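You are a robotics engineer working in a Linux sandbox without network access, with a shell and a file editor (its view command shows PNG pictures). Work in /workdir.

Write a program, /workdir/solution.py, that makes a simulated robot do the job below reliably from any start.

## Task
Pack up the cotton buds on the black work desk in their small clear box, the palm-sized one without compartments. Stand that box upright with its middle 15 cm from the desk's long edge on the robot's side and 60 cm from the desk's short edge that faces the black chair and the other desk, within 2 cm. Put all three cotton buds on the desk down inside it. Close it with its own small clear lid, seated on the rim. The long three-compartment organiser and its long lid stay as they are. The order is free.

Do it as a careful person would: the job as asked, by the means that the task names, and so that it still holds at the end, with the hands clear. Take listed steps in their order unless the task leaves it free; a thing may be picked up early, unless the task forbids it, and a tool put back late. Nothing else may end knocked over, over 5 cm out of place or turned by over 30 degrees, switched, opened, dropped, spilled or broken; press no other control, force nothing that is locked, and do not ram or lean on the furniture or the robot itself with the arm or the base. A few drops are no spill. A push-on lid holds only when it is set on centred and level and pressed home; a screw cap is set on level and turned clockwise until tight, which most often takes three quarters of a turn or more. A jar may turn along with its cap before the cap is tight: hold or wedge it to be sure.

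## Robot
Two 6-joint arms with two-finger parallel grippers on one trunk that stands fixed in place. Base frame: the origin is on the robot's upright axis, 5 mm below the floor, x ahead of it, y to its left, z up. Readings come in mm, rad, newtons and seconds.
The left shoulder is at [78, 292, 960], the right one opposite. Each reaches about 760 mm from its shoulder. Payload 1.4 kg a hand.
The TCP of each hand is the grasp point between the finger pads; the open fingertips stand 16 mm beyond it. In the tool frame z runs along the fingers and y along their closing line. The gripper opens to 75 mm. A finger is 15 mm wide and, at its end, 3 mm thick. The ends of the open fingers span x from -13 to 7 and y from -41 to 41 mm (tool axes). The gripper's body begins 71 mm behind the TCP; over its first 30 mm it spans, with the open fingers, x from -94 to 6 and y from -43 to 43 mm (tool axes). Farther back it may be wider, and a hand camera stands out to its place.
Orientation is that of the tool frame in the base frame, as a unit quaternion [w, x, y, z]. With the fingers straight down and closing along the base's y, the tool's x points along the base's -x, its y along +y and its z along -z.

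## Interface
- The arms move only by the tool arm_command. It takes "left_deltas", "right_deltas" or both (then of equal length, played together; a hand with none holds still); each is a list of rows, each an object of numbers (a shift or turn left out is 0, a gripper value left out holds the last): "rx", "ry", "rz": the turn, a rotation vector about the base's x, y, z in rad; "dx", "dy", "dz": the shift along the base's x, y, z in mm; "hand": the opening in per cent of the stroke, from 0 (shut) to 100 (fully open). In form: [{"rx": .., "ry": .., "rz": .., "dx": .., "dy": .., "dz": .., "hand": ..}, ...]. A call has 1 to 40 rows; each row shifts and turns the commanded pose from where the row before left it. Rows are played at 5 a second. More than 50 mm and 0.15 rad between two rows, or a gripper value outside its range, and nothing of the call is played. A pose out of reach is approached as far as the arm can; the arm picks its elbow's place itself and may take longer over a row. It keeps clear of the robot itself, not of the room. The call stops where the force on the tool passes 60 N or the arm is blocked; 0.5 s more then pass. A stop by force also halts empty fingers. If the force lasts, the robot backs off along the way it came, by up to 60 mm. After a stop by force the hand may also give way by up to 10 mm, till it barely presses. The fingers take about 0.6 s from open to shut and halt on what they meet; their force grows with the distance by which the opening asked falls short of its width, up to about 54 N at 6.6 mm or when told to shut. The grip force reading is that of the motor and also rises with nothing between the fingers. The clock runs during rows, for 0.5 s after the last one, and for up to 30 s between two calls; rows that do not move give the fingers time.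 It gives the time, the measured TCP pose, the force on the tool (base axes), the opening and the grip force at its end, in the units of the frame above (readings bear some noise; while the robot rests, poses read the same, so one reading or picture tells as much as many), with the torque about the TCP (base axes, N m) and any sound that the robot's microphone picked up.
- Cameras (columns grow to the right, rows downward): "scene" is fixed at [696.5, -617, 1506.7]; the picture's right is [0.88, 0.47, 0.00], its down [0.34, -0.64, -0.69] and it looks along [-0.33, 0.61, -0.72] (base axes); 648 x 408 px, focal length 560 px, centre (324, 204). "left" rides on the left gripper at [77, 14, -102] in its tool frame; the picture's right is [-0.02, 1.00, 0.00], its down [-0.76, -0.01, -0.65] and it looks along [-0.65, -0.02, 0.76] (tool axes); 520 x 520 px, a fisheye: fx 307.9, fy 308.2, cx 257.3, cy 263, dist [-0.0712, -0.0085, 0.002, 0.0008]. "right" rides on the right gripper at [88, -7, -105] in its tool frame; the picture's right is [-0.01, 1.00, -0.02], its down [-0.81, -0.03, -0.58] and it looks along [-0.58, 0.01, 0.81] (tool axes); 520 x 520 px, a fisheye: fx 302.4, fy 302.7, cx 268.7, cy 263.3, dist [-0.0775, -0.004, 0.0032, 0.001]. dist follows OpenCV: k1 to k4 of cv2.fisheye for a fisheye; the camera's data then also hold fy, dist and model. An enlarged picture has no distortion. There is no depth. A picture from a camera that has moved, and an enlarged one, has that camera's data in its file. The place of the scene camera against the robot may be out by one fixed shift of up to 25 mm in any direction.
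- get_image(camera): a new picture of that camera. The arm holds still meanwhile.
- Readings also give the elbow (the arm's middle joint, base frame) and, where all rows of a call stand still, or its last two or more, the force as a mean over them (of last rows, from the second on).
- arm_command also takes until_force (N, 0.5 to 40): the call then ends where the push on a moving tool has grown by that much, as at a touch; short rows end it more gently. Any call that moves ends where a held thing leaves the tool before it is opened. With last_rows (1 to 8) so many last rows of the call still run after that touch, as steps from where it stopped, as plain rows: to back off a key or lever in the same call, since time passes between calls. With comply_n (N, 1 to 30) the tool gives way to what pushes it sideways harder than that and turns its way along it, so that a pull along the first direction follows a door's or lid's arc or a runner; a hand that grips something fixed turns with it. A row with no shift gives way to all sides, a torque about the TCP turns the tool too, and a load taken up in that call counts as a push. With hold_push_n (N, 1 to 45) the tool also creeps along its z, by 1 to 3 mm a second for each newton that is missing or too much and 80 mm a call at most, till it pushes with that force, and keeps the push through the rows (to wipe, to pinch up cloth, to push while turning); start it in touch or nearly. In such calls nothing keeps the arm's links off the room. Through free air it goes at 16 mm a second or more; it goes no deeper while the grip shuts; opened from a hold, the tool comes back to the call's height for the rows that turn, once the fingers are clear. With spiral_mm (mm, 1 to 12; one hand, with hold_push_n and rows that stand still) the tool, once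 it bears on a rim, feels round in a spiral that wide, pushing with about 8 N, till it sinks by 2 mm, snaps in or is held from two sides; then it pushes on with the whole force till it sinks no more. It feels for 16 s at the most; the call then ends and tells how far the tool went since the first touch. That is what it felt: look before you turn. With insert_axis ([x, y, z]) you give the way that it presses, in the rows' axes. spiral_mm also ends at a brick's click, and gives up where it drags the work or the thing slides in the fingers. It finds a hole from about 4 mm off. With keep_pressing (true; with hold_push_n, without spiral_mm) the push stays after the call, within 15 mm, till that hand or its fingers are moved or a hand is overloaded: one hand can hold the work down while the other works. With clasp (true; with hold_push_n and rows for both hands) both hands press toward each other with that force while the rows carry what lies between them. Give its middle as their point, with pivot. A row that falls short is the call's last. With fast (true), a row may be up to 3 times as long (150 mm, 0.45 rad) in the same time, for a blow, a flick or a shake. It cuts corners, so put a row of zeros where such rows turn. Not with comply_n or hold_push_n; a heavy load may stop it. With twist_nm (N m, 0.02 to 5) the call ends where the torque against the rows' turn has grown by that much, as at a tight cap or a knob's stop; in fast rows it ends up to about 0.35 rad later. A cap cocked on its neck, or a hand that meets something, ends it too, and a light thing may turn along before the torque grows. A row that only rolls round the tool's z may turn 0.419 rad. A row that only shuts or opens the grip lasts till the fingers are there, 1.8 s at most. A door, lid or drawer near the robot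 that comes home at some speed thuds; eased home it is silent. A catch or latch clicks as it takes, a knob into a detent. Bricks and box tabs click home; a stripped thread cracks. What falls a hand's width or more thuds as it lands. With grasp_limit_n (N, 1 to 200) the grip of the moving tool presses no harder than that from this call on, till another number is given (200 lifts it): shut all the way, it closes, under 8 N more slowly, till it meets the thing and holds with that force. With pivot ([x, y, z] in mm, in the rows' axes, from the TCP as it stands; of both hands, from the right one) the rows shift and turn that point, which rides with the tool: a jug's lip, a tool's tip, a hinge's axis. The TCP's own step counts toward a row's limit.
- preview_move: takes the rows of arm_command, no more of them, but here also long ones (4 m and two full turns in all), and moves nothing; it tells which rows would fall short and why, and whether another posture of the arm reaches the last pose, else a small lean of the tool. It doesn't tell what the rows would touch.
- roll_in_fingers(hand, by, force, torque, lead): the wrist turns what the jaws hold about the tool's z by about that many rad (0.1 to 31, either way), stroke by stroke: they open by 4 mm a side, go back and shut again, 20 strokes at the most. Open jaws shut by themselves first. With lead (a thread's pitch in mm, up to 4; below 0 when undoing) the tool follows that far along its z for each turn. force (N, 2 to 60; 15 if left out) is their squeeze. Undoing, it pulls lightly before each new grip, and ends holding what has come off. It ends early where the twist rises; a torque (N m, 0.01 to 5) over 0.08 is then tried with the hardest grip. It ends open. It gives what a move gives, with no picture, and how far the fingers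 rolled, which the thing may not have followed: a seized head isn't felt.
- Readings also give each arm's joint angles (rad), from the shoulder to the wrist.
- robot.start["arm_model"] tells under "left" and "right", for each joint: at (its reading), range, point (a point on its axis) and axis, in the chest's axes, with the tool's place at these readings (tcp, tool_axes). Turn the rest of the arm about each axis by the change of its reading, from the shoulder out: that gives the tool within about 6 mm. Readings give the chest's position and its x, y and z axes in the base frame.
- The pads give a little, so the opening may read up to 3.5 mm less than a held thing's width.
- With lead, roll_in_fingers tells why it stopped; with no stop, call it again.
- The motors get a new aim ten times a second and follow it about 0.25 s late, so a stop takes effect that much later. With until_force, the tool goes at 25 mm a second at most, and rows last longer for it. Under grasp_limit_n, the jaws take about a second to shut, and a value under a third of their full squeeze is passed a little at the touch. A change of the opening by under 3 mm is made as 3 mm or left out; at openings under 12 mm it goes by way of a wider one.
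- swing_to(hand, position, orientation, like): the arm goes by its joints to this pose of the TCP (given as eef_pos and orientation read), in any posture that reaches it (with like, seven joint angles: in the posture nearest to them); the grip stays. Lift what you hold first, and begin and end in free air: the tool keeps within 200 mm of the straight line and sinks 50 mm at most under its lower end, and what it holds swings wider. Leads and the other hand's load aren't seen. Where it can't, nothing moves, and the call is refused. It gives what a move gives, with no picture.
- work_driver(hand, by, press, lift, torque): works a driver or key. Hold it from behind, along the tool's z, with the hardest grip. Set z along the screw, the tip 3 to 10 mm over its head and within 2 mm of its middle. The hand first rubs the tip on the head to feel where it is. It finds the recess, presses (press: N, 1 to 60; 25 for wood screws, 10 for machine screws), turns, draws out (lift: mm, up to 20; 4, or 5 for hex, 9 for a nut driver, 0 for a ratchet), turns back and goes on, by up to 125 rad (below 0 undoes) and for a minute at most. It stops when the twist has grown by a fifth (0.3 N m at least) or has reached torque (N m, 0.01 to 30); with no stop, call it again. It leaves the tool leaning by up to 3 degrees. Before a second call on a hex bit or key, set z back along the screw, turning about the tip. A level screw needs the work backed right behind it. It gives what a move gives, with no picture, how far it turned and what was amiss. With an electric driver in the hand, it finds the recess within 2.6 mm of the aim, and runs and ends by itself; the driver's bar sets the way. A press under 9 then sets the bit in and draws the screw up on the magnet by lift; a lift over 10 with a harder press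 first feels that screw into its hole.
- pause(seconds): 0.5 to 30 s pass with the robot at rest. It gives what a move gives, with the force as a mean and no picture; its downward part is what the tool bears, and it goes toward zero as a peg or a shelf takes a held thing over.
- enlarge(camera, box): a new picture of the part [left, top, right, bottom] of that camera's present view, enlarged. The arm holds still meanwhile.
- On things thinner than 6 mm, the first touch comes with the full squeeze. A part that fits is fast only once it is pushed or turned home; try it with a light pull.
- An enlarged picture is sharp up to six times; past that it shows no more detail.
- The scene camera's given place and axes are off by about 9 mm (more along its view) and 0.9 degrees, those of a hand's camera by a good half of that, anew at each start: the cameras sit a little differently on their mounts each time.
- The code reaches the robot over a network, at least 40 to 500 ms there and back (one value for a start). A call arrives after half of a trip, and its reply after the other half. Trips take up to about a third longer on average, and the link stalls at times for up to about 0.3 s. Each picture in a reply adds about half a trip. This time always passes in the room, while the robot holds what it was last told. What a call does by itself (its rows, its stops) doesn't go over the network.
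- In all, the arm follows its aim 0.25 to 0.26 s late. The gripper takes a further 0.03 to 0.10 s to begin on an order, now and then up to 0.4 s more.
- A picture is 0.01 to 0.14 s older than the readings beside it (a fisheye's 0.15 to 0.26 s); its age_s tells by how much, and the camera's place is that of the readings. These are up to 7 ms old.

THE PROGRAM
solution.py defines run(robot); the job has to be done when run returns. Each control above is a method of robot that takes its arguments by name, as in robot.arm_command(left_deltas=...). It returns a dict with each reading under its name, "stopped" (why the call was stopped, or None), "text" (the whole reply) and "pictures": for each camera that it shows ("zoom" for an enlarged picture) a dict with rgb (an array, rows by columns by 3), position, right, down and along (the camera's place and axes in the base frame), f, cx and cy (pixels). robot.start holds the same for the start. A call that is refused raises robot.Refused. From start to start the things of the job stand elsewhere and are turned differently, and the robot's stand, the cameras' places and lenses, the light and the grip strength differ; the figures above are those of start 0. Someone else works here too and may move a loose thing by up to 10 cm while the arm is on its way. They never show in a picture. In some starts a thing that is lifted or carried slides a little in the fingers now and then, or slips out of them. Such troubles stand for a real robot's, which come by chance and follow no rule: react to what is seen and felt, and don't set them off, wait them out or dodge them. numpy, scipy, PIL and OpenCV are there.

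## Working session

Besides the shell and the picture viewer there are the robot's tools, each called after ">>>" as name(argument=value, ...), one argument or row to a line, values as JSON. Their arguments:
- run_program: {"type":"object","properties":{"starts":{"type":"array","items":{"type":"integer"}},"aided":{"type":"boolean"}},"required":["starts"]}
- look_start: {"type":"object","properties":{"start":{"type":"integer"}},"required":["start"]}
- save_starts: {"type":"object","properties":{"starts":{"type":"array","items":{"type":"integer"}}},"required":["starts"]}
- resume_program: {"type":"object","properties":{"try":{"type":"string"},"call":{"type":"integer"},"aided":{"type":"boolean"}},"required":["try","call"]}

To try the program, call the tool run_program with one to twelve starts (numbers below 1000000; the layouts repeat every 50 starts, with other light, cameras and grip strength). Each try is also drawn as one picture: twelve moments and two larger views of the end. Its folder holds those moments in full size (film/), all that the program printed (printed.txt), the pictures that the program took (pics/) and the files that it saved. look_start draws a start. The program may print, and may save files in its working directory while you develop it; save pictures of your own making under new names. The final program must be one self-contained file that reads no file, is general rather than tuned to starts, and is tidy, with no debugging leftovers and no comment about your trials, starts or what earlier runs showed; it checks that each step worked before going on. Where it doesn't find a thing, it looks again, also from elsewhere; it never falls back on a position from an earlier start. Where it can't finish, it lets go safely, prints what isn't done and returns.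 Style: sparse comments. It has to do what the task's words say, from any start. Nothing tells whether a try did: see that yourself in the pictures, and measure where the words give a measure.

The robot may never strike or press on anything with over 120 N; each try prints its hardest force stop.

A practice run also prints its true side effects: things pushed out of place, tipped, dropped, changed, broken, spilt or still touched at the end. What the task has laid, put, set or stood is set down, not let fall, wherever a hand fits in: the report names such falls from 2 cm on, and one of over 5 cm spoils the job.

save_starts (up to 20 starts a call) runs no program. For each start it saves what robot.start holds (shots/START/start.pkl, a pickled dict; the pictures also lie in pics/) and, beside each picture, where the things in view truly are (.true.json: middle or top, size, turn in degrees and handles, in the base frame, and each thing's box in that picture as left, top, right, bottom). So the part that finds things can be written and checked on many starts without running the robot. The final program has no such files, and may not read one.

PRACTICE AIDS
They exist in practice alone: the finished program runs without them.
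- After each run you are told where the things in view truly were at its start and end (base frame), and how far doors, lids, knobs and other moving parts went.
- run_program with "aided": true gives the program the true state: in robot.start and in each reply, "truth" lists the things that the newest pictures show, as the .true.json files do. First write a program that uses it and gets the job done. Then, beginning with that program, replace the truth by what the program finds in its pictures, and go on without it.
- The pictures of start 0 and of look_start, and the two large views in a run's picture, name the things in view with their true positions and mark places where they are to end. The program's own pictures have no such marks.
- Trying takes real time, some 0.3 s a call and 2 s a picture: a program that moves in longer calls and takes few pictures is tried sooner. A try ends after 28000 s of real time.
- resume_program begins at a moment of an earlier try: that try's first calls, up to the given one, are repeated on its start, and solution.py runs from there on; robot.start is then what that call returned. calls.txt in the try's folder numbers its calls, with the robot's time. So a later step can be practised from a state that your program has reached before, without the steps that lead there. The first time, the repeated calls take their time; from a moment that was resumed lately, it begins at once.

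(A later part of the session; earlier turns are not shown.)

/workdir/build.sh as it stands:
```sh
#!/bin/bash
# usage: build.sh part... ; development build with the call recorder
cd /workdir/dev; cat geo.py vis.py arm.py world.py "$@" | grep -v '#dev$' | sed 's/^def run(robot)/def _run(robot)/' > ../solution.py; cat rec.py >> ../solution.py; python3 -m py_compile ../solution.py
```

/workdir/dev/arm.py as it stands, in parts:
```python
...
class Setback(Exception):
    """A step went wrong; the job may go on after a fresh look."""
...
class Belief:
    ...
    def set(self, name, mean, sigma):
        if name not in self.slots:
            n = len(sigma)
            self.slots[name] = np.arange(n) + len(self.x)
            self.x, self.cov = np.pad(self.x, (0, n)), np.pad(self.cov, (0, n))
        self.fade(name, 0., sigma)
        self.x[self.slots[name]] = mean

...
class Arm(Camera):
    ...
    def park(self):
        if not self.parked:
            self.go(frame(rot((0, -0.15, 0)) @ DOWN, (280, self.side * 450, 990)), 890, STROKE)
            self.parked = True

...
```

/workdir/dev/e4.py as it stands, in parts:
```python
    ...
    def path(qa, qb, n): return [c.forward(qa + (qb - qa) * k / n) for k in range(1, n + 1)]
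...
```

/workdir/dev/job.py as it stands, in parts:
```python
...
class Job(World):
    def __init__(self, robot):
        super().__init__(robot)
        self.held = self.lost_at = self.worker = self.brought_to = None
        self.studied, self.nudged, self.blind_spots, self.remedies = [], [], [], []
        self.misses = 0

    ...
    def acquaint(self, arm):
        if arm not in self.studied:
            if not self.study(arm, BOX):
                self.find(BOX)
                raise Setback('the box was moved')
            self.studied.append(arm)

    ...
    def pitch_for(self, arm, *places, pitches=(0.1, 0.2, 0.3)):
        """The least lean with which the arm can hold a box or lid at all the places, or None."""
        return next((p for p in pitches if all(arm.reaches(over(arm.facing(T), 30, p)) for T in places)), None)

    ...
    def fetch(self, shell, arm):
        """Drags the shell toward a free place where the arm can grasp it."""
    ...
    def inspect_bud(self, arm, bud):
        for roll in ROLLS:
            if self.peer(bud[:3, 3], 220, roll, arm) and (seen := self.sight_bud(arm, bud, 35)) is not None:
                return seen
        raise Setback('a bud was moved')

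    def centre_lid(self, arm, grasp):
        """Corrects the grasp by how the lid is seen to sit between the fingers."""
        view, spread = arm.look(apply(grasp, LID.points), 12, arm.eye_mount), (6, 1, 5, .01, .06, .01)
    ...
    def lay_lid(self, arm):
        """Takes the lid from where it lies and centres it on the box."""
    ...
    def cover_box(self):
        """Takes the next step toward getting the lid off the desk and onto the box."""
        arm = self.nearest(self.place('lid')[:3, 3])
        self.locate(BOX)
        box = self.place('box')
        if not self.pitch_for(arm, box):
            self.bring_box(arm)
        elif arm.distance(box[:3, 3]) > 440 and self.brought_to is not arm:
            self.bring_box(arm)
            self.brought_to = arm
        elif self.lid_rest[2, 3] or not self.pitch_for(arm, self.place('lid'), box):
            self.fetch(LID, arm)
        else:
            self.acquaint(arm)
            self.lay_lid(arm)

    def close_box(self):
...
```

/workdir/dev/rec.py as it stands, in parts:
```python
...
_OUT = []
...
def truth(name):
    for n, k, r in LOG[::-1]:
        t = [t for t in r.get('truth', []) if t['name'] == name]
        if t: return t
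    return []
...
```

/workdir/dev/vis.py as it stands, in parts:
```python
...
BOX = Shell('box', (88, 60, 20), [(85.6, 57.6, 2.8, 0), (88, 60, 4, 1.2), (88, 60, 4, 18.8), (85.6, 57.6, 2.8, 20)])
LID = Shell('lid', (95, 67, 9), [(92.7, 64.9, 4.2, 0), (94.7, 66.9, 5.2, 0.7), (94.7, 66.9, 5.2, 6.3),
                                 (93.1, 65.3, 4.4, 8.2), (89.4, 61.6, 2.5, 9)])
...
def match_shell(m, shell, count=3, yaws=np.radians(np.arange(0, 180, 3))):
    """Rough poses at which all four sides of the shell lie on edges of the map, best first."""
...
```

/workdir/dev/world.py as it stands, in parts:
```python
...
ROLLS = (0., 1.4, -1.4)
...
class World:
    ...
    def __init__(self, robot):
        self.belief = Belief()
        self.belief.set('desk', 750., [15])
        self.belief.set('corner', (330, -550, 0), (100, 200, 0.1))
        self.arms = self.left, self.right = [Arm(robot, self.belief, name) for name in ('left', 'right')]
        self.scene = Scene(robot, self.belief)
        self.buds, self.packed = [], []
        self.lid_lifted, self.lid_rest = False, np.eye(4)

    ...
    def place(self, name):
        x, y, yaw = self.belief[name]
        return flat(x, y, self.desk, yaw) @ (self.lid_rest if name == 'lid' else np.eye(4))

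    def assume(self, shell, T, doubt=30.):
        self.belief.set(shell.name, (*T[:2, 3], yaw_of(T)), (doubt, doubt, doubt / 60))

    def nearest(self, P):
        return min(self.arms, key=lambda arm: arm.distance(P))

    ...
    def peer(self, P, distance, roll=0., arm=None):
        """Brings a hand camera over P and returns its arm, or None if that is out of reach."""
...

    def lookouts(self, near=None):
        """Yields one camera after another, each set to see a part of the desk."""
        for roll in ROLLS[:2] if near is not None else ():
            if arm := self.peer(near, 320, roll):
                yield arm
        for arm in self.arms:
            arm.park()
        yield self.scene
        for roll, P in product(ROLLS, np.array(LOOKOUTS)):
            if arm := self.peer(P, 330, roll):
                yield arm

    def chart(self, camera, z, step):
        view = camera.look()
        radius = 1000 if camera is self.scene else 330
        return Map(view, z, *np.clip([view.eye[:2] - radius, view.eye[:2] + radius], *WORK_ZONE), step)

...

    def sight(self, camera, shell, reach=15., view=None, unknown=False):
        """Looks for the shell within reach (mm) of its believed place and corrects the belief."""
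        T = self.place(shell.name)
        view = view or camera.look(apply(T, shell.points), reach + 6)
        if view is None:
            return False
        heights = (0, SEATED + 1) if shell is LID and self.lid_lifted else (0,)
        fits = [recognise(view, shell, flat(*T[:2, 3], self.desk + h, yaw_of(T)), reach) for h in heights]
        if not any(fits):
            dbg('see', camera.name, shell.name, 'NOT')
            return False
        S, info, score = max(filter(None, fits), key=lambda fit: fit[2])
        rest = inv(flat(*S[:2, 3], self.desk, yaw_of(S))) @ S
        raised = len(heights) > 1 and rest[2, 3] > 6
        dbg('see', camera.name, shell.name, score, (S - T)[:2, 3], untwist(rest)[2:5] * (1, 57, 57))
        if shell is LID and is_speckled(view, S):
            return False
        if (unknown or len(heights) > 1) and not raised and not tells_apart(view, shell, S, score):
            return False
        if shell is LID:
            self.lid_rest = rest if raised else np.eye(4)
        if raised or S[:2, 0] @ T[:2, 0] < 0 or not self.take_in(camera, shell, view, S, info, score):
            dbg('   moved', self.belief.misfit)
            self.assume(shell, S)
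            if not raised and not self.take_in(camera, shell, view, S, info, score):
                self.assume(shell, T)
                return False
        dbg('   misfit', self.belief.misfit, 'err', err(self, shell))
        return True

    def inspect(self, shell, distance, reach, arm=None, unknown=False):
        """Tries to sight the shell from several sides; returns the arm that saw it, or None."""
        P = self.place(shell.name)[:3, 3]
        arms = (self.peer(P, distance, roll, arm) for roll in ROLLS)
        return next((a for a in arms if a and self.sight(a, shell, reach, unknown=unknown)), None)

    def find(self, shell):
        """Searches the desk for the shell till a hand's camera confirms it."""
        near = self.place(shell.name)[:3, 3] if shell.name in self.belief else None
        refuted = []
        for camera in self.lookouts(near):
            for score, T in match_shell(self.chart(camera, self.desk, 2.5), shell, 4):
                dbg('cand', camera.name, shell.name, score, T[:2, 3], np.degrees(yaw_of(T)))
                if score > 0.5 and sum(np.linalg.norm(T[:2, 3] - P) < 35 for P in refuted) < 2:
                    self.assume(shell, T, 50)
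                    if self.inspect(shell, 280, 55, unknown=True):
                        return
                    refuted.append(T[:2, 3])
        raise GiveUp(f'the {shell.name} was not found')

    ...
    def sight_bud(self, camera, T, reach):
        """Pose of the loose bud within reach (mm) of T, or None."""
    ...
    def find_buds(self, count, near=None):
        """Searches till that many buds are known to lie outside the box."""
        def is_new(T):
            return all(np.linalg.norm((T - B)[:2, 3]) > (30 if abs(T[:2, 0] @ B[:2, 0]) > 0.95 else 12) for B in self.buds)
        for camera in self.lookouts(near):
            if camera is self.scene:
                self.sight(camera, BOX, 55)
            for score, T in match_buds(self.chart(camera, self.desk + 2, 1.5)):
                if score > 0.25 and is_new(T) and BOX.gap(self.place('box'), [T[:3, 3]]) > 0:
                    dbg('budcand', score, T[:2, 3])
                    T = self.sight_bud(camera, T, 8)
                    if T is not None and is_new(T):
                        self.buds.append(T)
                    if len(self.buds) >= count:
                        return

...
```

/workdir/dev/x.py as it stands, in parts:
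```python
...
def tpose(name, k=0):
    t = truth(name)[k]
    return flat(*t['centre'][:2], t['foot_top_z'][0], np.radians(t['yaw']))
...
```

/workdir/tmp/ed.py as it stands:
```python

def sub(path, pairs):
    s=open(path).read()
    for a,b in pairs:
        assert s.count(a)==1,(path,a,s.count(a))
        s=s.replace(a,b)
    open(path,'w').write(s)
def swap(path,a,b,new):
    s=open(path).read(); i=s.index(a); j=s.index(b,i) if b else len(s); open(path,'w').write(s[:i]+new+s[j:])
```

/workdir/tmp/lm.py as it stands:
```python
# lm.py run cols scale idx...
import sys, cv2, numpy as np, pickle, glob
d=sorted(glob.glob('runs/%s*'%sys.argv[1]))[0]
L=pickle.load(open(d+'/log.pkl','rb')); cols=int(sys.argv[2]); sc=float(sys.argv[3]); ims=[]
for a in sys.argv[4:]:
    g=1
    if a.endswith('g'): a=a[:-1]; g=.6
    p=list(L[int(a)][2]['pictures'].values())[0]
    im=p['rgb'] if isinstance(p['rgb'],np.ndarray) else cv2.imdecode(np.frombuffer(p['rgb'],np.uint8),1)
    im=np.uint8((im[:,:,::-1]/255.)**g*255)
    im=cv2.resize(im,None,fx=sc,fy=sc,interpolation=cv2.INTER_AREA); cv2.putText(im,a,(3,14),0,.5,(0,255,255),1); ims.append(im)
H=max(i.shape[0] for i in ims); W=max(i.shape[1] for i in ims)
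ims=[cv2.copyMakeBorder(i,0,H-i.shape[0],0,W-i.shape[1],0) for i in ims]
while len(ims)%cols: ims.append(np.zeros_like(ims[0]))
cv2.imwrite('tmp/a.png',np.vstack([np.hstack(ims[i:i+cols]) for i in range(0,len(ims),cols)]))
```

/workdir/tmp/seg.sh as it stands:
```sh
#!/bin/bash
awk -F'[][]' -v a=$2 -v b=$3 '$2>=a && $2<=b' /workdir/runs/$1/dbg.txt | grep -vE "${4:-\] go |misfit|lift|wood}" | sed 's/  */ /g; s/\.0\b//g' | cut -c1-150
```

>>> run_program(
  starts=[18,24,26,52,58,59,65,75,77,78],
  aided=true,
)

```text
start 18: the program ran to its end; ended at 628 s after 235 calls; force stops 0; side effects: none; picture: runs/050_start18/film.png
truly, at the start (base frame, mm): cotton bud box middle [422.0, 20.0, 769.0], turned 8.0 degrees; work desk top [708.0, 151.0, 759.0], turned -86.0 degrees; cotton bud middle [408.0, 299.0, 761.0], turned 129.0 degrees; cotton bud middle [375.0, 103.0, 761.0], turned 116.0 degrees; cotton bud middle [541.0, 387.0, 761.0], turned 0.0 degrees; cotton bud box lid middle [485.0, -90.0, 764.0], turned 141.0 degrees; practice tile middle [636.0, 441.0, 764.0], turned 54.0 degrees
truly, at the end (base frame, mm): cotton bud box middle [504.0, 120.0, 769.0], turned -5.0 degrees; work desk top [708.0, 151.0, 759.0], turned -86.0 degrees; cotton bud middle [501.0, 122.0, 765.0], turned 175.0 degrees; cotton bud middle [498.0, 98.0, 765.0], turned 173.0 degrees; cotton bud middle [499.0, 112.0, 765.0], turned -5.0 degrees; cotton bud box lid middle [504.0, 120.0, 779.0], turned 175.0 degrees; sixty second key middle [635.0, 601.0, 849.0], slid to -0.0 (shut 0.0, open 2.0); practice tile middle [636.0, 441.0, 764.0], turned 54.0 degrees; thirty second key middle [629.0, 685.0, 849.0], slid to -0.0 (shut 0.0, open 2.0)
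truly, parts that move: sixty second key slides from 0 (shut) to 2 (open) mm: -0 at the start, -0 to -0 on the way, -0 at the end; thirty second key slides from 0 (shut) to 2 (open) mm: -0 at the start, -0 to -0 on the way, -0 at the end
VERDICT goal [  1. -10.] buds 3 lid [ 0.  0. 10.] 0 setbacks 0 sets 1 presses 1

start 24: the program ran to its end; ended at 602 s after 256 calls; force stops 0; side effects: none; picture: runs/050_start24/film.png
truly, at the start (base frame, mm): cotton bud box middle [410.0, -224.0, 755.0], turned -6.0 degrees; work desk top [713.0, 41.0, 745.0], turned -93.0 degrees; cotton bud middle [435.0, 33.0, 747.0], turned 104.0 degrees; cotton bud middle [408.0, -44.0, 747.0], turned -43.0 degrees; cotton bud middle [656.0, 44.0, 747.0], turned 113.0 degrees; cotton bud box lid middle [581.0, -101.0, 749.0], turned 51.0 degrees; nail sticker sheet middle [703.0, -324.0, 745.0], its own corners [[678.0, -369.0, 745.0], [740.0, -360.0, 745.0], [728.0, -279.0, 745.0], [667.0, -287.0, 745.0]], 100% lying open
truly, at the end (base frame, mm): cotton bud box middle [508.0, 39.0, 755.0], turned -8.0 degrees; work desk top [713.0, 41.0, 745.0], turned -93.0 degrees; cotton bud middle [502.0, 24.0, 751.0], turned 172.0 degrees; cotton bud middle [505.0, 49.0, 751.0], turned -8.0 degrees; cotton bud middle [504.0, 41.0, 751.0], turned 172.0 degrees; cotton bud box lid middle [508.0, 40.0, 764.0], turned -8.0 degrees; practice tile middle [638.0, 381.0, 750.0], turned 3.0 degrees
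truly, parts that move: sixty second key slides from 0 (shut) to 2 (open) mm: -0 at the start, -0 to -0 on the way, -0 at the end; thirty second key slides from 0 (shut) to 2 (open) mm: -0 at the start, -0 to -0 on the way, -0 at the end
VERDICT goal [ 1. -6.] buds 3 lid [0. 1. 9.] 0 setbacks 2 sets 1 presses 1

start 26: the program ran to its end; ended at 689 s after 274 calls; force stops 0; side effects: none; picture: runs/050_start26/film.png
truly, at the start (base frame, mm): cotton bud box middle [455.0, -115.0, 756.0], turned 7.0 degrees; work desk top [733.0, 137.0, 746.0], turned -87.0 degrees; cotton bud middle [412.0, 125.0, 748.0], turned -49.0 degrees; cotton bud middle [424.0, 27.0, 748.0], turned 70.0 degrees; cotton bud middle [651.0, 297.0, 748.0], turned -64.0 degrees; cotton bud box lid middle [626.0, 28.0, 750.0], turned -115.0 degrees
truly, at the end (base frame, mm): cotton bud box middle [527.0, 118.0, 756.0], turned 10.0 degrees; work desk top [733.0, 137.0, 746.0], turned -87.0 degrees; cotton bud middle [525.0, 100.0, 752.0], turned 11.0 degrees; cotton bud middle [522.0, 127.0, 752.0], turned 8.0 degrees; cotton bud middle [523.0, 114.0, 752.0], turned 9.0 degrees; cotton bud box lid middle [527.0, 118.0, 765.0], turned 10.0 degrees; sixty second key middle [671.0, 589.0, 836.0], slid to -0.0 (shut 0.0, open 2.0)
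truly, parts that move: sixty second key slides from 0 (shut) to 2 (open) mm: -0 at the start, -0 to -0 on the way, -0 at the end; thirty second key slides from 0 (shut) to 2 (open) mm: -0 at the start, -0 to -0 on the way, -0 at the end
VERDICT goal [-1. -2.] buds 3 lid [0. 0. 9.] 0 setbacks 0 sets 1 presses 1

start 52: the program ran to its end; ended at 616 s after 244 calls; force stops 0; side effects: none; picture: runs/050_start52/film.png
truly, at the start (base frame, mm): cotton bud box middle [472.0, -126.0, 762.0], turned -2.0 degrees; work desk top [710.0, -6.0, 752.0], turned -92.0 degrees; cotton bud middle [387.0, 225.0, 754.0], turned -58.0 degrees; cotton bud middle [397.0, 28.0, 754.0], turned 155.0 degrees; cotton bud middle [637.0, 214.0, 754.0], turned -149.0 degrees; cotton bud box lid middle [674.0, -108.0, 757.0], turned -126.0 degrees; practice tile middle [656.0, 317.0, 757.0], turned 23.0 degrees
truly, at the end (base frame, mm): cotton bud box middle [507.0, -4.0, 762.0], turned -7.0 degrees; work desk top [710.0, -6.0, 752.0], turned -92.0 degrees; cotton bud middle [501.0, -17.0, 758.0], turned -6.0 degrees; cotton bud middle [504.0, 8.0, 758.0], turned 172.0 degrees; cotton bud middle [506.0, -6.0, 758.0], turned 173.0 degrees; cotton bud box lid middle [508.0, -4.0, 772.0], turned 173.0 degrees; sixty second key middle [688.0, 450.0, 842.0], slid to -0.0 (shut 0.0, open 2.0)
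truly, parts that move: sixty second key slides from 0 (shut) to 2 (open) mm: -0 at the start, -0 to -0 on the way, -0 at the end; thirty second key slides from 0 (shut) to 2 (open) mm: -0 at the start, -0 to -0 on the way, -0 at the end
VERDICT goal [3. 1.] buds 3 lid [ 1.  0. 10.] 0 setbacks 0 sets 1 presses 1

start 58: the program ran to its end; ended at 757 s after 314 calls; force stops 0; side effects: none; picture: runs/050_start58/film.png
truly, at the start (base frame, mm): cotton bud box middle [441.0, -249.0, 758.0], turned 0.0 degrees; work desk top [706.0, 50.0, 748.0], turned -89.0 degrees; cotton bud middle [407.0, 234.0, 750.0], turned -3.0 degrees; cotton bud middle [435.0, -169.0, 750.0], turned -131.0 degrees; cotton bud middle [684.0, 153.0, 750.0], turned -81.0 degrees; cotton bud box lid middle [670.0, -28.0, 753.0], turned -104.0 degrees
truly, at the end (base frame, mm): cotton bud box middle [501.0, 33.0, 758.0], turned -6.0 degrees; work desk top [706.0, 50.0, 748.0], turned -89.0 degrees; cotton bud middle [496.0, 20.0, 754.0], turned -6.0 degrees; cotton bud middle [499.0, 42.0, 754.0], turned 174.0 degrees; cotton bud middle [497.0, 31.0, 754.0], turned -6.0 degrees; cotton bud box lid middle [501.0, 33.0, 768.0], turned 174.0 degrees; sixty second key middle [662.0, 504.0, 838.0], slid to -0.0 (shut 0.0, open 2.0); thirty second key middle [661.0, 588.0, 838.0], slid to -0.0 (shut 0.0, open 2.0)
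truly, parts that move: sixty second key slides from 0 (shut) to 2 (open) mm: -0 at the start, -0 to -0 on the way, -0 at the end; thirty second key slides from 0 (shut) to 2 (open) mm: -0 at the start, -0 to -0 on the way, -0 at the end
VERDICT goal [ 1. -7.] buds 3 lid [ 0.  0. 10.] 0 setbacks 2 sets 1 presses 1

start 59: the program ran to its end; ended at 612 s after 220 calls; force stops 0; side effects: none; picture: runs/050_start59/film.png
truly, at the start (base frame, mm): cotton bud box middle [376.0, -143.0, 758.0], turned -1.0 degrees; work desk top [652.0, 134.0, 748.0], turned -86.0 degrees; cotton bud middle [318.0, 172.0, 750.0], turned -79.0 degrees; cotton bud middle [338.0, 47.0, 750.0], turned 167.0 degrees; cotton bud middle [386.0, 287.0, 750.0], turned -75.0 degrees; cotton bud box lid middle [616.0, -107.0, 752.0], turned 23.0 degrees; practice tile middle [610.0, 432.0, 753.0], turned 49.0 degrees; nail sticker sheet middle [684.0, -229.0, 749.0], its own corners [[665.0, -277.0, 748.0], [725.0, -261.0, 748.0], [704.0, -182.0, 748.0], [644.0, -197.0, 748.0]], 100% lying open
truly, at the end (base frame, mm): cotton bud box middle [448.0, 110.0, 758.0], turned 2.0 degrees; work desk top [652.0, 134.0, 748.0], turned -86.0 degrees; cotton bud middle [445.0, 97.0, 754.0], turned 6.0 degrees; cotton bud middle [444.0, 114.0, 754.0], turned -171.0 degrees; cotton bud middle [444.0, 105.0, 754.0], turned 2.0 degrees; cotton bud box lid middle [449.0, 110.0, 767.0], turned 2.0 degrees; sixty second key middle [582.0, 585.0, 838.0], slid to -0.0 (shut 0.0, open 2.0); thirty second key middle [576.0, 669.0, 838.0], slid to -0.0 (shut 0.0, open 2.0); practice tile middle [610.0, 432.0, 753.0], turned 49.0 degrees; nail lamp middle [613.0, 629.0,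 793.0], turned -86.0 degrees
truly, parts that move: sixty second key slides from 0 (shut) to 2 (open) mm: -0 at the start, -0 to -0 on the way, -0 at the end; thirty second key slides from 0 (shut) to 2 (open) mm: -0 at the start, -0 to -0 on the way, -0 at the end
VERDICT goal [ 1. -3.] buds 3 lid [1. 0. 9.] 0 setbacks 0 sets 1 presses 1

start 65: the program ran to its end; ended at 705 s after 263 calls; force stops 0; side effects: none; picture: runs/050_start65/film.png
truly, at the start (base frame, mm): cotton bud box middle [457.0, -186.0, 753.0], turned 7.0 degrees; work desk top [646.0, 149.0, 743.0], turned -86.0 degrees; cotton bud middle [426.0, 228.0, 745.0], turned -56.0 degrees; cotton bud middle [307.0, 52.0, 745.0], turned 101.0 degrees; cotton bud middle [634.0, 253.0, 745.0], turned 102.0 degrees; cotton bud box lid middle [533.0, 9.0, 748.0], turned 26.0 degrees; practice tile middle [574.0, 449.0, 748.0], turned 21.0 degrees
truly, at the end (base frame, mm): cotton bud box middle [443.0, 125.0, 753.0], turned 7.0 degrees; work desk top [646.0, 149.0, 743.0], turned -86.0 degrees; cotton bud middle [439.0, 121.0, 749.0], turned -178.0 degrees; cotton bud middle [436.0, 145.0, 749.0], turned 8.0 degrees; cotton bud middle [438.0, 130.0, 749.0], turned -172.0 degrees; cotton bud box lid middle [444.0, 125.0, 763.0], turned 7.0 degrees; sixty second key middle [574.0, 599.0, 833.0], slid to -0.0 (shut 0.0, open 2.0); practice tile middle [574.0, 449.0, 748.0], turned 21.0 degrees; thirty second key middle [568.0, 683.0, 833.0], slid to -0.0 (shut 0.0, open 2.0); nail lamp middle [605.0, 644.0, 788.0], turned -86.0 degrees
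truly, parts that move: sixty second key slides from 0 (shut) to 2 (open) mm: -0 at the start, -0 to -0 on the way, -0 at the end; thirty second key slides from 0 (shut) to 2 (open) mm: -0 at the start, -0 to -0 on the way, -0 at the end
VERDICT goal [ 2. -3.] buds 3 lid [ 1.  0. 10.] 0 setbacks 1 sets 1 presses 1

start 75: the program ran to its end; ended at 572 s after 167 calls; force stops 0; side effects: none; picture: runs/050_start75/film.png
truly, at the start (base frame, mm): cotton bud box middle [502.0, -128.0, 756.0], turned 1.0 degrees; work desk top [727.0, 146.0, 746.0], turned -87.0 degrees; cotton bud middle [378.0, 334.0, 748.0], turned -91.0 degrees; cotton bud middle [430.0, 154.0, 748.0], turned 67.0 degrees; cotton bud middle [645.0, 189.0, 748.0], turned 137.0 degrees; cotton bud box lid middle [704.0, 41.0, 750.0], turned 129.0 degrees; practice tile middle [631.0, 431.0, 751.0], turned -52.0 degrees
truly, at the end (base frame, mm): cotton bud box middle [502.0, -128.0, 756.0], turned 1.0 degrees; work desk top [727.0, 146.0, 746.0], turned -87.0 degrees; cotton bud middle [378.0, 334.0, 748.0], turned -91.0 degrees; cotton bud middle [430.0, 154.0, 748.0], turned 67.0 degrees; cotton bud middle [645.0, 189.0, 748.0], turned 137.0 degrees; cotton bud box lid middle [704.0, 41.0, 750.0], turned 129.0 degrees; practice tile middle [631.0, 431.0, 751.0], turned -52.0 degrees; sixty second key middle [662.0, 598.0, 836.0], slid to -0.0 (shut 0.0, open 2.0)
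truly, parts that move: sixty second key slides from 0 (shut) to 2 (open) mm: -0 at the start, -0 to -0 on the way, -0 at the end; thirty second key slides from 0 (shut) to 2 (open) mm: -0 at the start, -0 to -0 on the way, -0 at the end
Stopped, as the lid was not found. Not done: finding the box, its lid and its place; putting the buds in; closing the box; standing the box at its place
VERDICT goal [ -20. -257.] buds 0 lid [202. 169.  -6.] 0 setbacks 0 sets 0 presses 0

start 77: the program ran to its end; ended at 803 s after 308 calls; force stops 0; side effects: none; picture: runs/050_start77/film.png
truly, at the start (base frame, mm): cotton bud box middle [520.0, -187.0, 769.0], turned 11.0 degrees; work desk top [729.0, 129.0, 760.0], turned -84.0 degrees; cotton bud middle [464.0, 349.0, 762.0], turned 126.0 degrees; cotton bud middle [386.0, 57.0, 762.0], turned 88.0 degrees; cotton bud middle [676.0, 253.0, 762.0], turned 48.0 degrees; cotton bud box lid middle [582.0, -16.0, 764.0], turned -17.0 degrees
truly, at the end (base frame, mm): cotton bud box middle [523.0, 95.0, 769.0], turned 5.0 degrees; work desk top [729.0, 129.0, 760.0], turned -84.0 degrees; cotton bud middle [522.0, 74.0, 766.0], turned -175.0 degrees; cotton bud middle [519.0, 99.0, 766.0], turned 6.0 degrees; cotton bud middle [519.0, 88.0, 766.0], turned 5.0 degrees; cotton bud box lid middle [523.0, 95.0, 779.0], turned 5.0 degrees; sixty second key middle [641.0, 577.0, 849.0], slid to -0.0 (shut 0.0, open 2.0); thirty second key middle [632.0, 660.0, 849.0], slid to -0.0 (shut 0.0, open 2.0); practice tile middle [663.0, 465.0, 764.0], turned -9.0 degrees
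truly, parts that move: sixty second key slides from 0 (shut) to 2 (open) mm: -0 at the start, -0 to -0 on the way, -0 at the end; thirty second key slides from 0 (shut) to 2 (open) mm: -0 at the start, -0 to -0 on the way, -0 at the end
VERDICT goal [-2. -6.] buds 3 lid [ 0.  0. 10.] 0 setbacks 3 sets 1 presses 1

start 78: the program ran to its end; ended at 748 s after 296 calls; force stops 0; side effects: none; picture: runs/050_start78/film.png
truly, at the start (base frame, mm): cotton bud box middle [524.0, -59.0, 769.0], turned 2.0 degrees; work desk top [719.0, 25.0, 759.0], turned -92.0 degrees; cotton bud middle [463.0, 207.0, 761.0], turned 115.0 degrees; cotton bud middle [420.0, 58.0, 761.0], turned -23.0 degrees; cotton bud box lid middle [689.0, -66.0, 764.0], turned -83.0 degrees
truly, at the end (base frame, mm): cotton bud box middle [513.0, 20.0, 769.0], turned -6.0 degrees; work desk top [719.0, 25.0, 759.0], turned -92.0 degrees; cotton bud middle [509.0, 25.0, 765.0], turned 177.0 degrees; cotton bud middle [506.0, -4.0, 765.0], turned -6.0 degrees; cotton bud middle [510.0, 14.0, 765.0], turned 174.0 degrees; cotton bud box lid middle [513.0, 20.0, 779.0], turned 174.0 degrees; practice tile middle [650.0, 360.0, 764.0], turned 20.0 degrees; sixty second key middle [698.0, 480.0, 849.0], slid to -0.0 (shut 0.0, open 2.0)
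truly, parts that move: sixty second key slides from 0 (shut) to 2 (open) mm: -0 at the start, -0 to -0 on the way, -0 at the end; thirty second key slides from 0 (shut) to 2 (open) mm: -0 at the start, -0 to -0 on the way, -0 at the end
VERDICT goal [ 0. -6.] buds 3 lid [ 0.  0. 10.] 0 setbacks 1 sets 1 presses 1
```

```bash
cd /workdir && bash tmp/seg.sh 050_start75 30 100 "\] go |misfit|lift|wood" | head -120
```

```text
[31] edge 0 True 0.12 goal err [ 1.3 -4.7]
[33] cand scene lid 0.97 [710. 35.] 129
[35] fit 0.5 0.47
[35] fit 0.31 0.22
[35] fit 0 0.18
[35] see left lid NOT
[37] fit 0.65 0.5
[37] fit 0.39 0.31
[37] fit 0 0.21
[37] see left lid NOT
[39] fit 0.82 0.47
[39] fit 0.33 0.29
[39] fit 0 0.3
[39] see left lid 0.47 [ 23.75 -30.18] [-1.1 -1.13 1.42]
[39] fit 0.7 0.55
[39] fit 0.25 0.3
[39] fit 0 0.44
[39] rival 0.55
[39] cand scene lid 0.95 [ 495. -140.] 0
[42] fit 0.97 0.64
[42] fit 0.29 0.43
[42] fit 0 0.31
[42] see right lid 0.64 [11.89 13.35] [-0.63 -0.21 -1.1 ]
[42] fit 0.99 0.92
[42] fit 0 0.92
[42] rival 0.92
[44] fit 0.98 0.87
[44] fit 0.3 0.28
[44] fit 0 0.51
[44] see right lid 0.87 [ 5.62 15.02] [-7.07 -0.16 0.1 ]
[44] fit 0.89 0.93
[44] fit 0.3 0.43
[44] fit 0 0.93
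[44] rival 0.93
[46] fit 0.99 0.87
[46] fit 0.29 0.42
[46] fit 0 0.57
[46] see right lid 0.87 [9.35 5.51] [-4.28 2.66 -1.45]
[46] fit 0.9 0.9
[46] fit 0 0.89
[46] rival 0.9
[46] cand scene lid 0.52 [620. 422.5] 39
[49] fit 0.4 0.44
[49] fit 0.28 0.2
[49] fit 0 0.19
[49] see left lid NOT
[51] fit 0.35 0.39
[51] fit 0.35 0.4
[51] fit 0 0.23
[51] see left lid NOT
[53] fit 0.4 0.36
[53] fit 0.29 0.24
[53] fit 0 0.19
[53] see left lid NOT
[53] cand scene lid 0.52 [720. 290.] 90
[55] fit 0.39 0.49
[55] fit 0.38 0.34
[55] fit 0 0.2
[55] see left lid NOT
[57] fit 0.39 0.45
[57] fit 0.3 0.37
[57] fit 0 0.2
[57] see left lid NOT
[59] fit 0.4 0.34
[59] fit 0.31 0.26
[59] fit 0 0.27
[59] see left lid NOT
[62] cand right lid 0.86 [ 507.5 -127.5] 0
[64] fit 0.97 0.64
[64] fit 0.29 0.45
[64] fit 0 0.64
[64] see right lid 0.64 [-0.69 0.48] [-1.22 -0.33 -2.12]
[64] fit 0.98 0.92
[64] fit 0 0.92
[64] rival 0.92
[66] fit 0.98 0.86
[66] fit 0.29 0.23
[66] fit 0 0.67
[66] see right lid 0.86 [-7.12 1.26] [-4.5 -3.19 0.71]
[66] fit 0.98 0.92
[66] fit 0 0.92
[66] rival 0.92
[68] fit 0.98 0.85
[68] fit 0.28 0.43
[68] fit 0 0.53
[68] see right lid 0.85 [-2.14 -7.56] [-5.22 2.66 -1.7 ]
[68] fit 0.93 0.91
[68] fit 0 0.91
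[68] rival 0.91
[68] cand right lid 0.41 [ 357.5 -292.5] 96
[68] cand right lid 0.41 [ 357.5 -305. ] 99
[68] cand right lid 0.39 [ 350. -167.5] 90
[71] cand left lid 0.78 [ 515. -169.6] 177
[74] fit 0.97 0.79
[74] fit 0.27 0.41
[74] fit 0 0.15
[74] see right lid 0.79 [-7.62 42.45] [-3.75 3.01 3.74]
[74] fit 0.98 0.93
[74] fit 0 0.93
[74] rival 0.93
[76] fit 0.98 0.84
[76] fit 0.25 0.2
[76] fit 0 0.17
[76] see right lid 0.84 [-14.92 46.11] [-5.95 -3.48 0.55]
[76] fit 0.94 0.9
[76] fit 0.32 0.46
[76] fit 0 0.9
[76] rival 0.9
[78] fit 0.98 0.74
[78] fit 0.33 0.47
[78] fit 0 0.13
[78] see right lid 0.74 [-10.02 36.25] [-10.15 -1.82 5.88]
[78] fit 0.88 0.93
[78] fit 0.28 0.46
[78] fit 0 0.92
[78] rival 0.93
[78] cand left lid 0.71 [ 515. -184.6] 177
[80] fit 0.97 0.82
[80] fit 0.27 0.43
[80] fit 0 0.37
```

```bash
cd /workdir && bash tmp/seg.sh 050_start75 80 170 "\] go |misfit|lift|wood|fit |rival" | grep -v "see right" | head -70; python3 tmp/lm.py 050_start75 3 0.7 35g 37g 39g
```

```text
[84] cand left lid 0.38 [327.5 -22.1] 39
[84] cand left lid 0.34 [352.5 10.4] 84
[87] cand left lid 0.65 [670. 422.59] 123
[89] see left lid NOT
[91] see left lid NOT
[93] see left lid NOT
[93] cand left lid 0.47 [342.5 297.59] 90
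[93] cand left lid 0.41 [592.5 375.09] 126
[93] cand left lid 0.4 [382.5 147.59] 66
[96] cand right lid 0.98 [ 505. -127.5] 0
[96] cand right lid 0.47 [ 735. -232.5] 90
[96] cand right lid 0.45 [705. 37.5] 129
[96] cand right lid 0.32 [ 470. -127.5] 0
[99] cand left lid 0.38 [ 515. -154.09] 3
[99] cand left lid 0.36 [670. 428.41] 129
[99] cand left lid 0.35 [662.5 410.91] 33
[99] cand left lid 0.29 [752.5 275.91] 93
[101] cand left lid 0.5 [667.5 433.76] 132
[101] cand left lid 0.3 [592.5 391.26] 120
[101] cand left lid 0.3 [720. 21.26] 126
[101] cand left lid 0.29 [745. 283.76] 90
[104] cand right lid 0.86 [ 505. -125.] 0
[104] cand right lid 0.37 [ 750. -230.] 102
[104] cand right lid 0.34 [ 357.5 -345. ] 99
[104] cand right lid 0.33 [ 735. -235.] 99
[107] cand left lid 0.87 [ 510. -162.7] 0
[107] cand left lid 0.47 [337.5 57.3] 177
[107] cand left lid 0.37 [ 357.5 -127.7] 102
[107] cand left lid 0.34 [ 342.5 -112.7] 12
[109] cand left lid 0.5 [672.5 426.13] 129
[111] see left lid NOT
[113] see left lid NOT
[115] see left lid NOT
[115] cand left lid 0.41 [347.5 248.63] 90
[115] cand left lid 0.41 [675. 451.13] 36
[115] cand left lid 0.37 [332.5 383.63] 3
[118] cand right lid 0.97 [ 500. -127.5] 0
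[118] cand right lid 0.49 [ 740. -235.] 90
[118] cand right lid 0.36 [ 355. -242.5] 90
[118] cand right lid 0.34 [705. 37.5] 126
[121] cand left lid 0.78 [742.5 21.84] 129
[123] see left lid NOT
[125] see left lid NOT
[127] see left lid NOT
[127] cand left lid 0.39 [355. 301.84] 93
[127] cand left lid 0.36 [417.5 154.34] 63
[127] cand left lid 0.35 [340. 281.84] 0
[129] cand left lid 0.49 [662.5 450.22] 123
[129] cand left lid 0.48 [742.5 300.22] 93
[129] cand left lid 0.34 [505. 317.72] 48
[129] cand left lid 0.34 [352.5 325.22] 90
[132] cand right lid 0.98 [ 502.5 -127.5] 0
[132] cand right lid 0.42 [ 735. -230.] 90
[132] cand right lid 0.36 [ 352.5 -222.5] 90
[132] cand right lid 0.35 [ 350. -247.5] 90
[135] cand left lid 0.81 [ 507.5 -169.51] 0
[135] cand left lid 0.78 [ 510. -184.51] 0
[135] cand left lid 0.42 [730. -4.51] 126
[135] cand left lid 0.34 [412.5 182.99] 90
[137] cand left lid 0.36 [367.5 134.01] 12
[137] cand left lid 0.35 [650. 329.01] 0
[137] cand left lid 0.35 [407.5 159.01] 90
[137] cand left lid 0.34 [405. 394.01] 90
[140] cand right lid 0.97 [ 500. -132.01] 0
[140] cand right lid 0.77 [700. 35.49] 129
[143] see left lid NOT
[145] see left lid NOT
[147] see left lid NOT
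[147] cand right lid 0.53 [ 737.5 -232.01] 93
[154] cand right lid 0.49 [ 740. -212.01] 105
```

View /workdir/tmp/a.png

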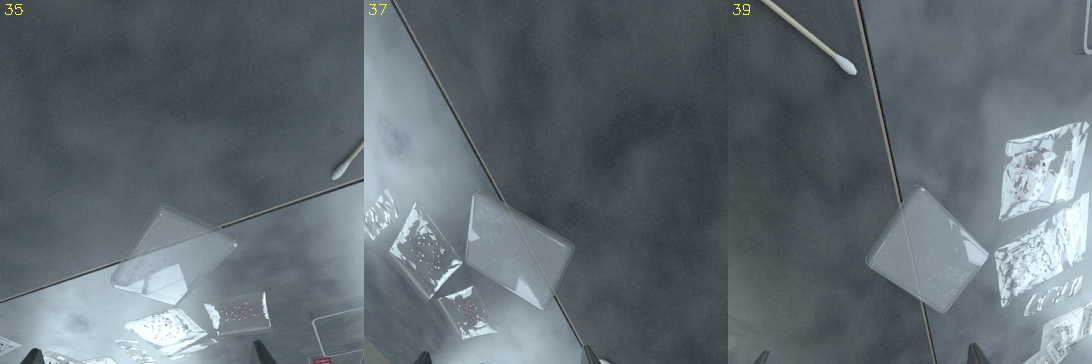

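```bash
cd /workdir && grep -H "SETBACK" runs/050_*/dbg.txt | cut -c1-120; python3 - <<'E'
import sys; sys.path.insert(0,'tmp')
from ed import *
sub('dev/world.py',[
("""    def lookouts(self, near=None):
""","""    def overview(self):
        \"\"\"The fixed camera, with the arms out of its view and its pose corrected by the open box.\"\"\"
        for arm in self.arms:
            arm.park()
        if self.studied and not self.lid_lifted:
            self.sight(self.scene, BOX, 55)
        return self.scene

    def lookouts(self, near=None):
"""),
("""        for arm in self.arms:
            arm.park()
        yield self.scene
""","""        yield self.overview()
"""),
("""            if camera is self.scene:
                self.sight(camera, BOX, 55)
""",""),
("self.buds, self.packed = [], []","self.studied, self.buds, self.packed = [], [], []"),
])
swap('dev/world.py',"    def inspect(self","    def find(self",'''    def inspect(self, shell, distance, reach, arm=None, unknown=False):
        """Tries to sight the shell from several sides; returns the arm that looked at it, or None."""
        P = self.place(shell.name)[:3, 3]
        arm = arm or self.nearest(P)
        if any(self.peer(P, distance, roll, arm) and self.sight(arm, shell, reach, unknown) for roll in ROLLS):
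            return arm
        # On shiny ground the flat lid may show only from the fixed camera's side.
        return arm if shell is LID and self.sight(self.overview(), shell, reach, True) else None

''')
sub('dev/world.py',[("reach=15., view=None, unknown=False","reach=15., unknown=False"),("view = view or camera.look","view = camera.look"),
("till a hand's camera confirms it","till a closer look confirms it")])
sub('dev/job.py',[("self.studied, self.nudged, self.blind_spots, self.remedies = [], [], [], []","self.nudged, self.blind_spots, self.remedies = [], [], []"),
("""        elif self.lid_rest[2, 3] or not self.pitch_for(arm, self.place('lid'), box):
            self.fetch(LID, arm)
        else:
            self.acquaint(arm)
            self.lay_lid(arm)
""","""        elif arm not in self.studied:
            self.acquaint(arm)
        elif self.lid_rest[2, 3] or not self.pitch_for(arm, self.place('lid'), box):
            self.fetch(LID, arm)
        else:
            self.lay_lid(arm)
"""),
("""                return seen
        raise Setback('a bud was moved')
""","""                return seen
        if (seen := self.sight_bud(self.overview(), bud, 35)) is None:
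            raise Setback('a bud was moved')
        return seen
""")])
E
cat > dev/e25.py <<'E'
def _run(robot):
    job = Job(robot)
    sc = job.overview()
    m = job.chart(sc, job.desk, 2.5)
    job.belief.set('desk', truth('work desk')[0]['top'][2], [2])
    L = truth('cotton bud box lid')[0]['centre']; B = truth('cotton bud box')[0]['centre']
    job.assume(BOX, tpose('cotton bud box'), 1); job.studied = [1]
    job.overview()
    out = []
    for score, T in match_shell(job.chart(sc, job.desk, 2.5), LID, 5):
        job.assume(LID, T, 50); n = len(_OUT)
        ok = job.sight(sc, LID, 55, True)
        what = 'LID' if np.linalg.norm(T[:2, 3] - L[:2]) < 30 else 'box' if np.linalg.norm(T[:2, 3] - B[:2]) < 30 else '-'
        best = max([float(l.split()[-1]) for l in _OUT[n:n + 3] if ' fit ' in l], default=0)
        out.append('%s %.2f/%.2f %s' % (what, score, best, ('YES', (job.place('lid')[:2, 3] - L[:2]).round()) if ok else 'no'))
    print(' | '.join(out).replace('array', ''))
E
./build.sh x.py job.py e25.py
```

```text
runs/050_start24/dbg.txt:[122] SETBACK the box was moved
runs/050_start24/dbg.txt:[151] SETBACK a bud lay out of reach
runs/050_start58/dbg.txt:[129] SETBACK the bud is not in the fingers
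runs/050_start58/dbg.txt:[150] SETBACK a bud lay out of reach
runs/050_start65/dbg.txt:[100] SETBACK the bud is not in the fingers
runs/050_start77/dbg.txt:[120] SETBACK the box was moved
runs/050_start77/dbg.txt:[145] SETBACK a bud lay out of reach
runs/050_start77/dbg.txt:[216] SETBACK stopped in row 9 (right hand): the held thing left the tool; the commanded pose i
runs/050_start78/dbg.txt:[222] SETBACK the fingers missed the lid
```

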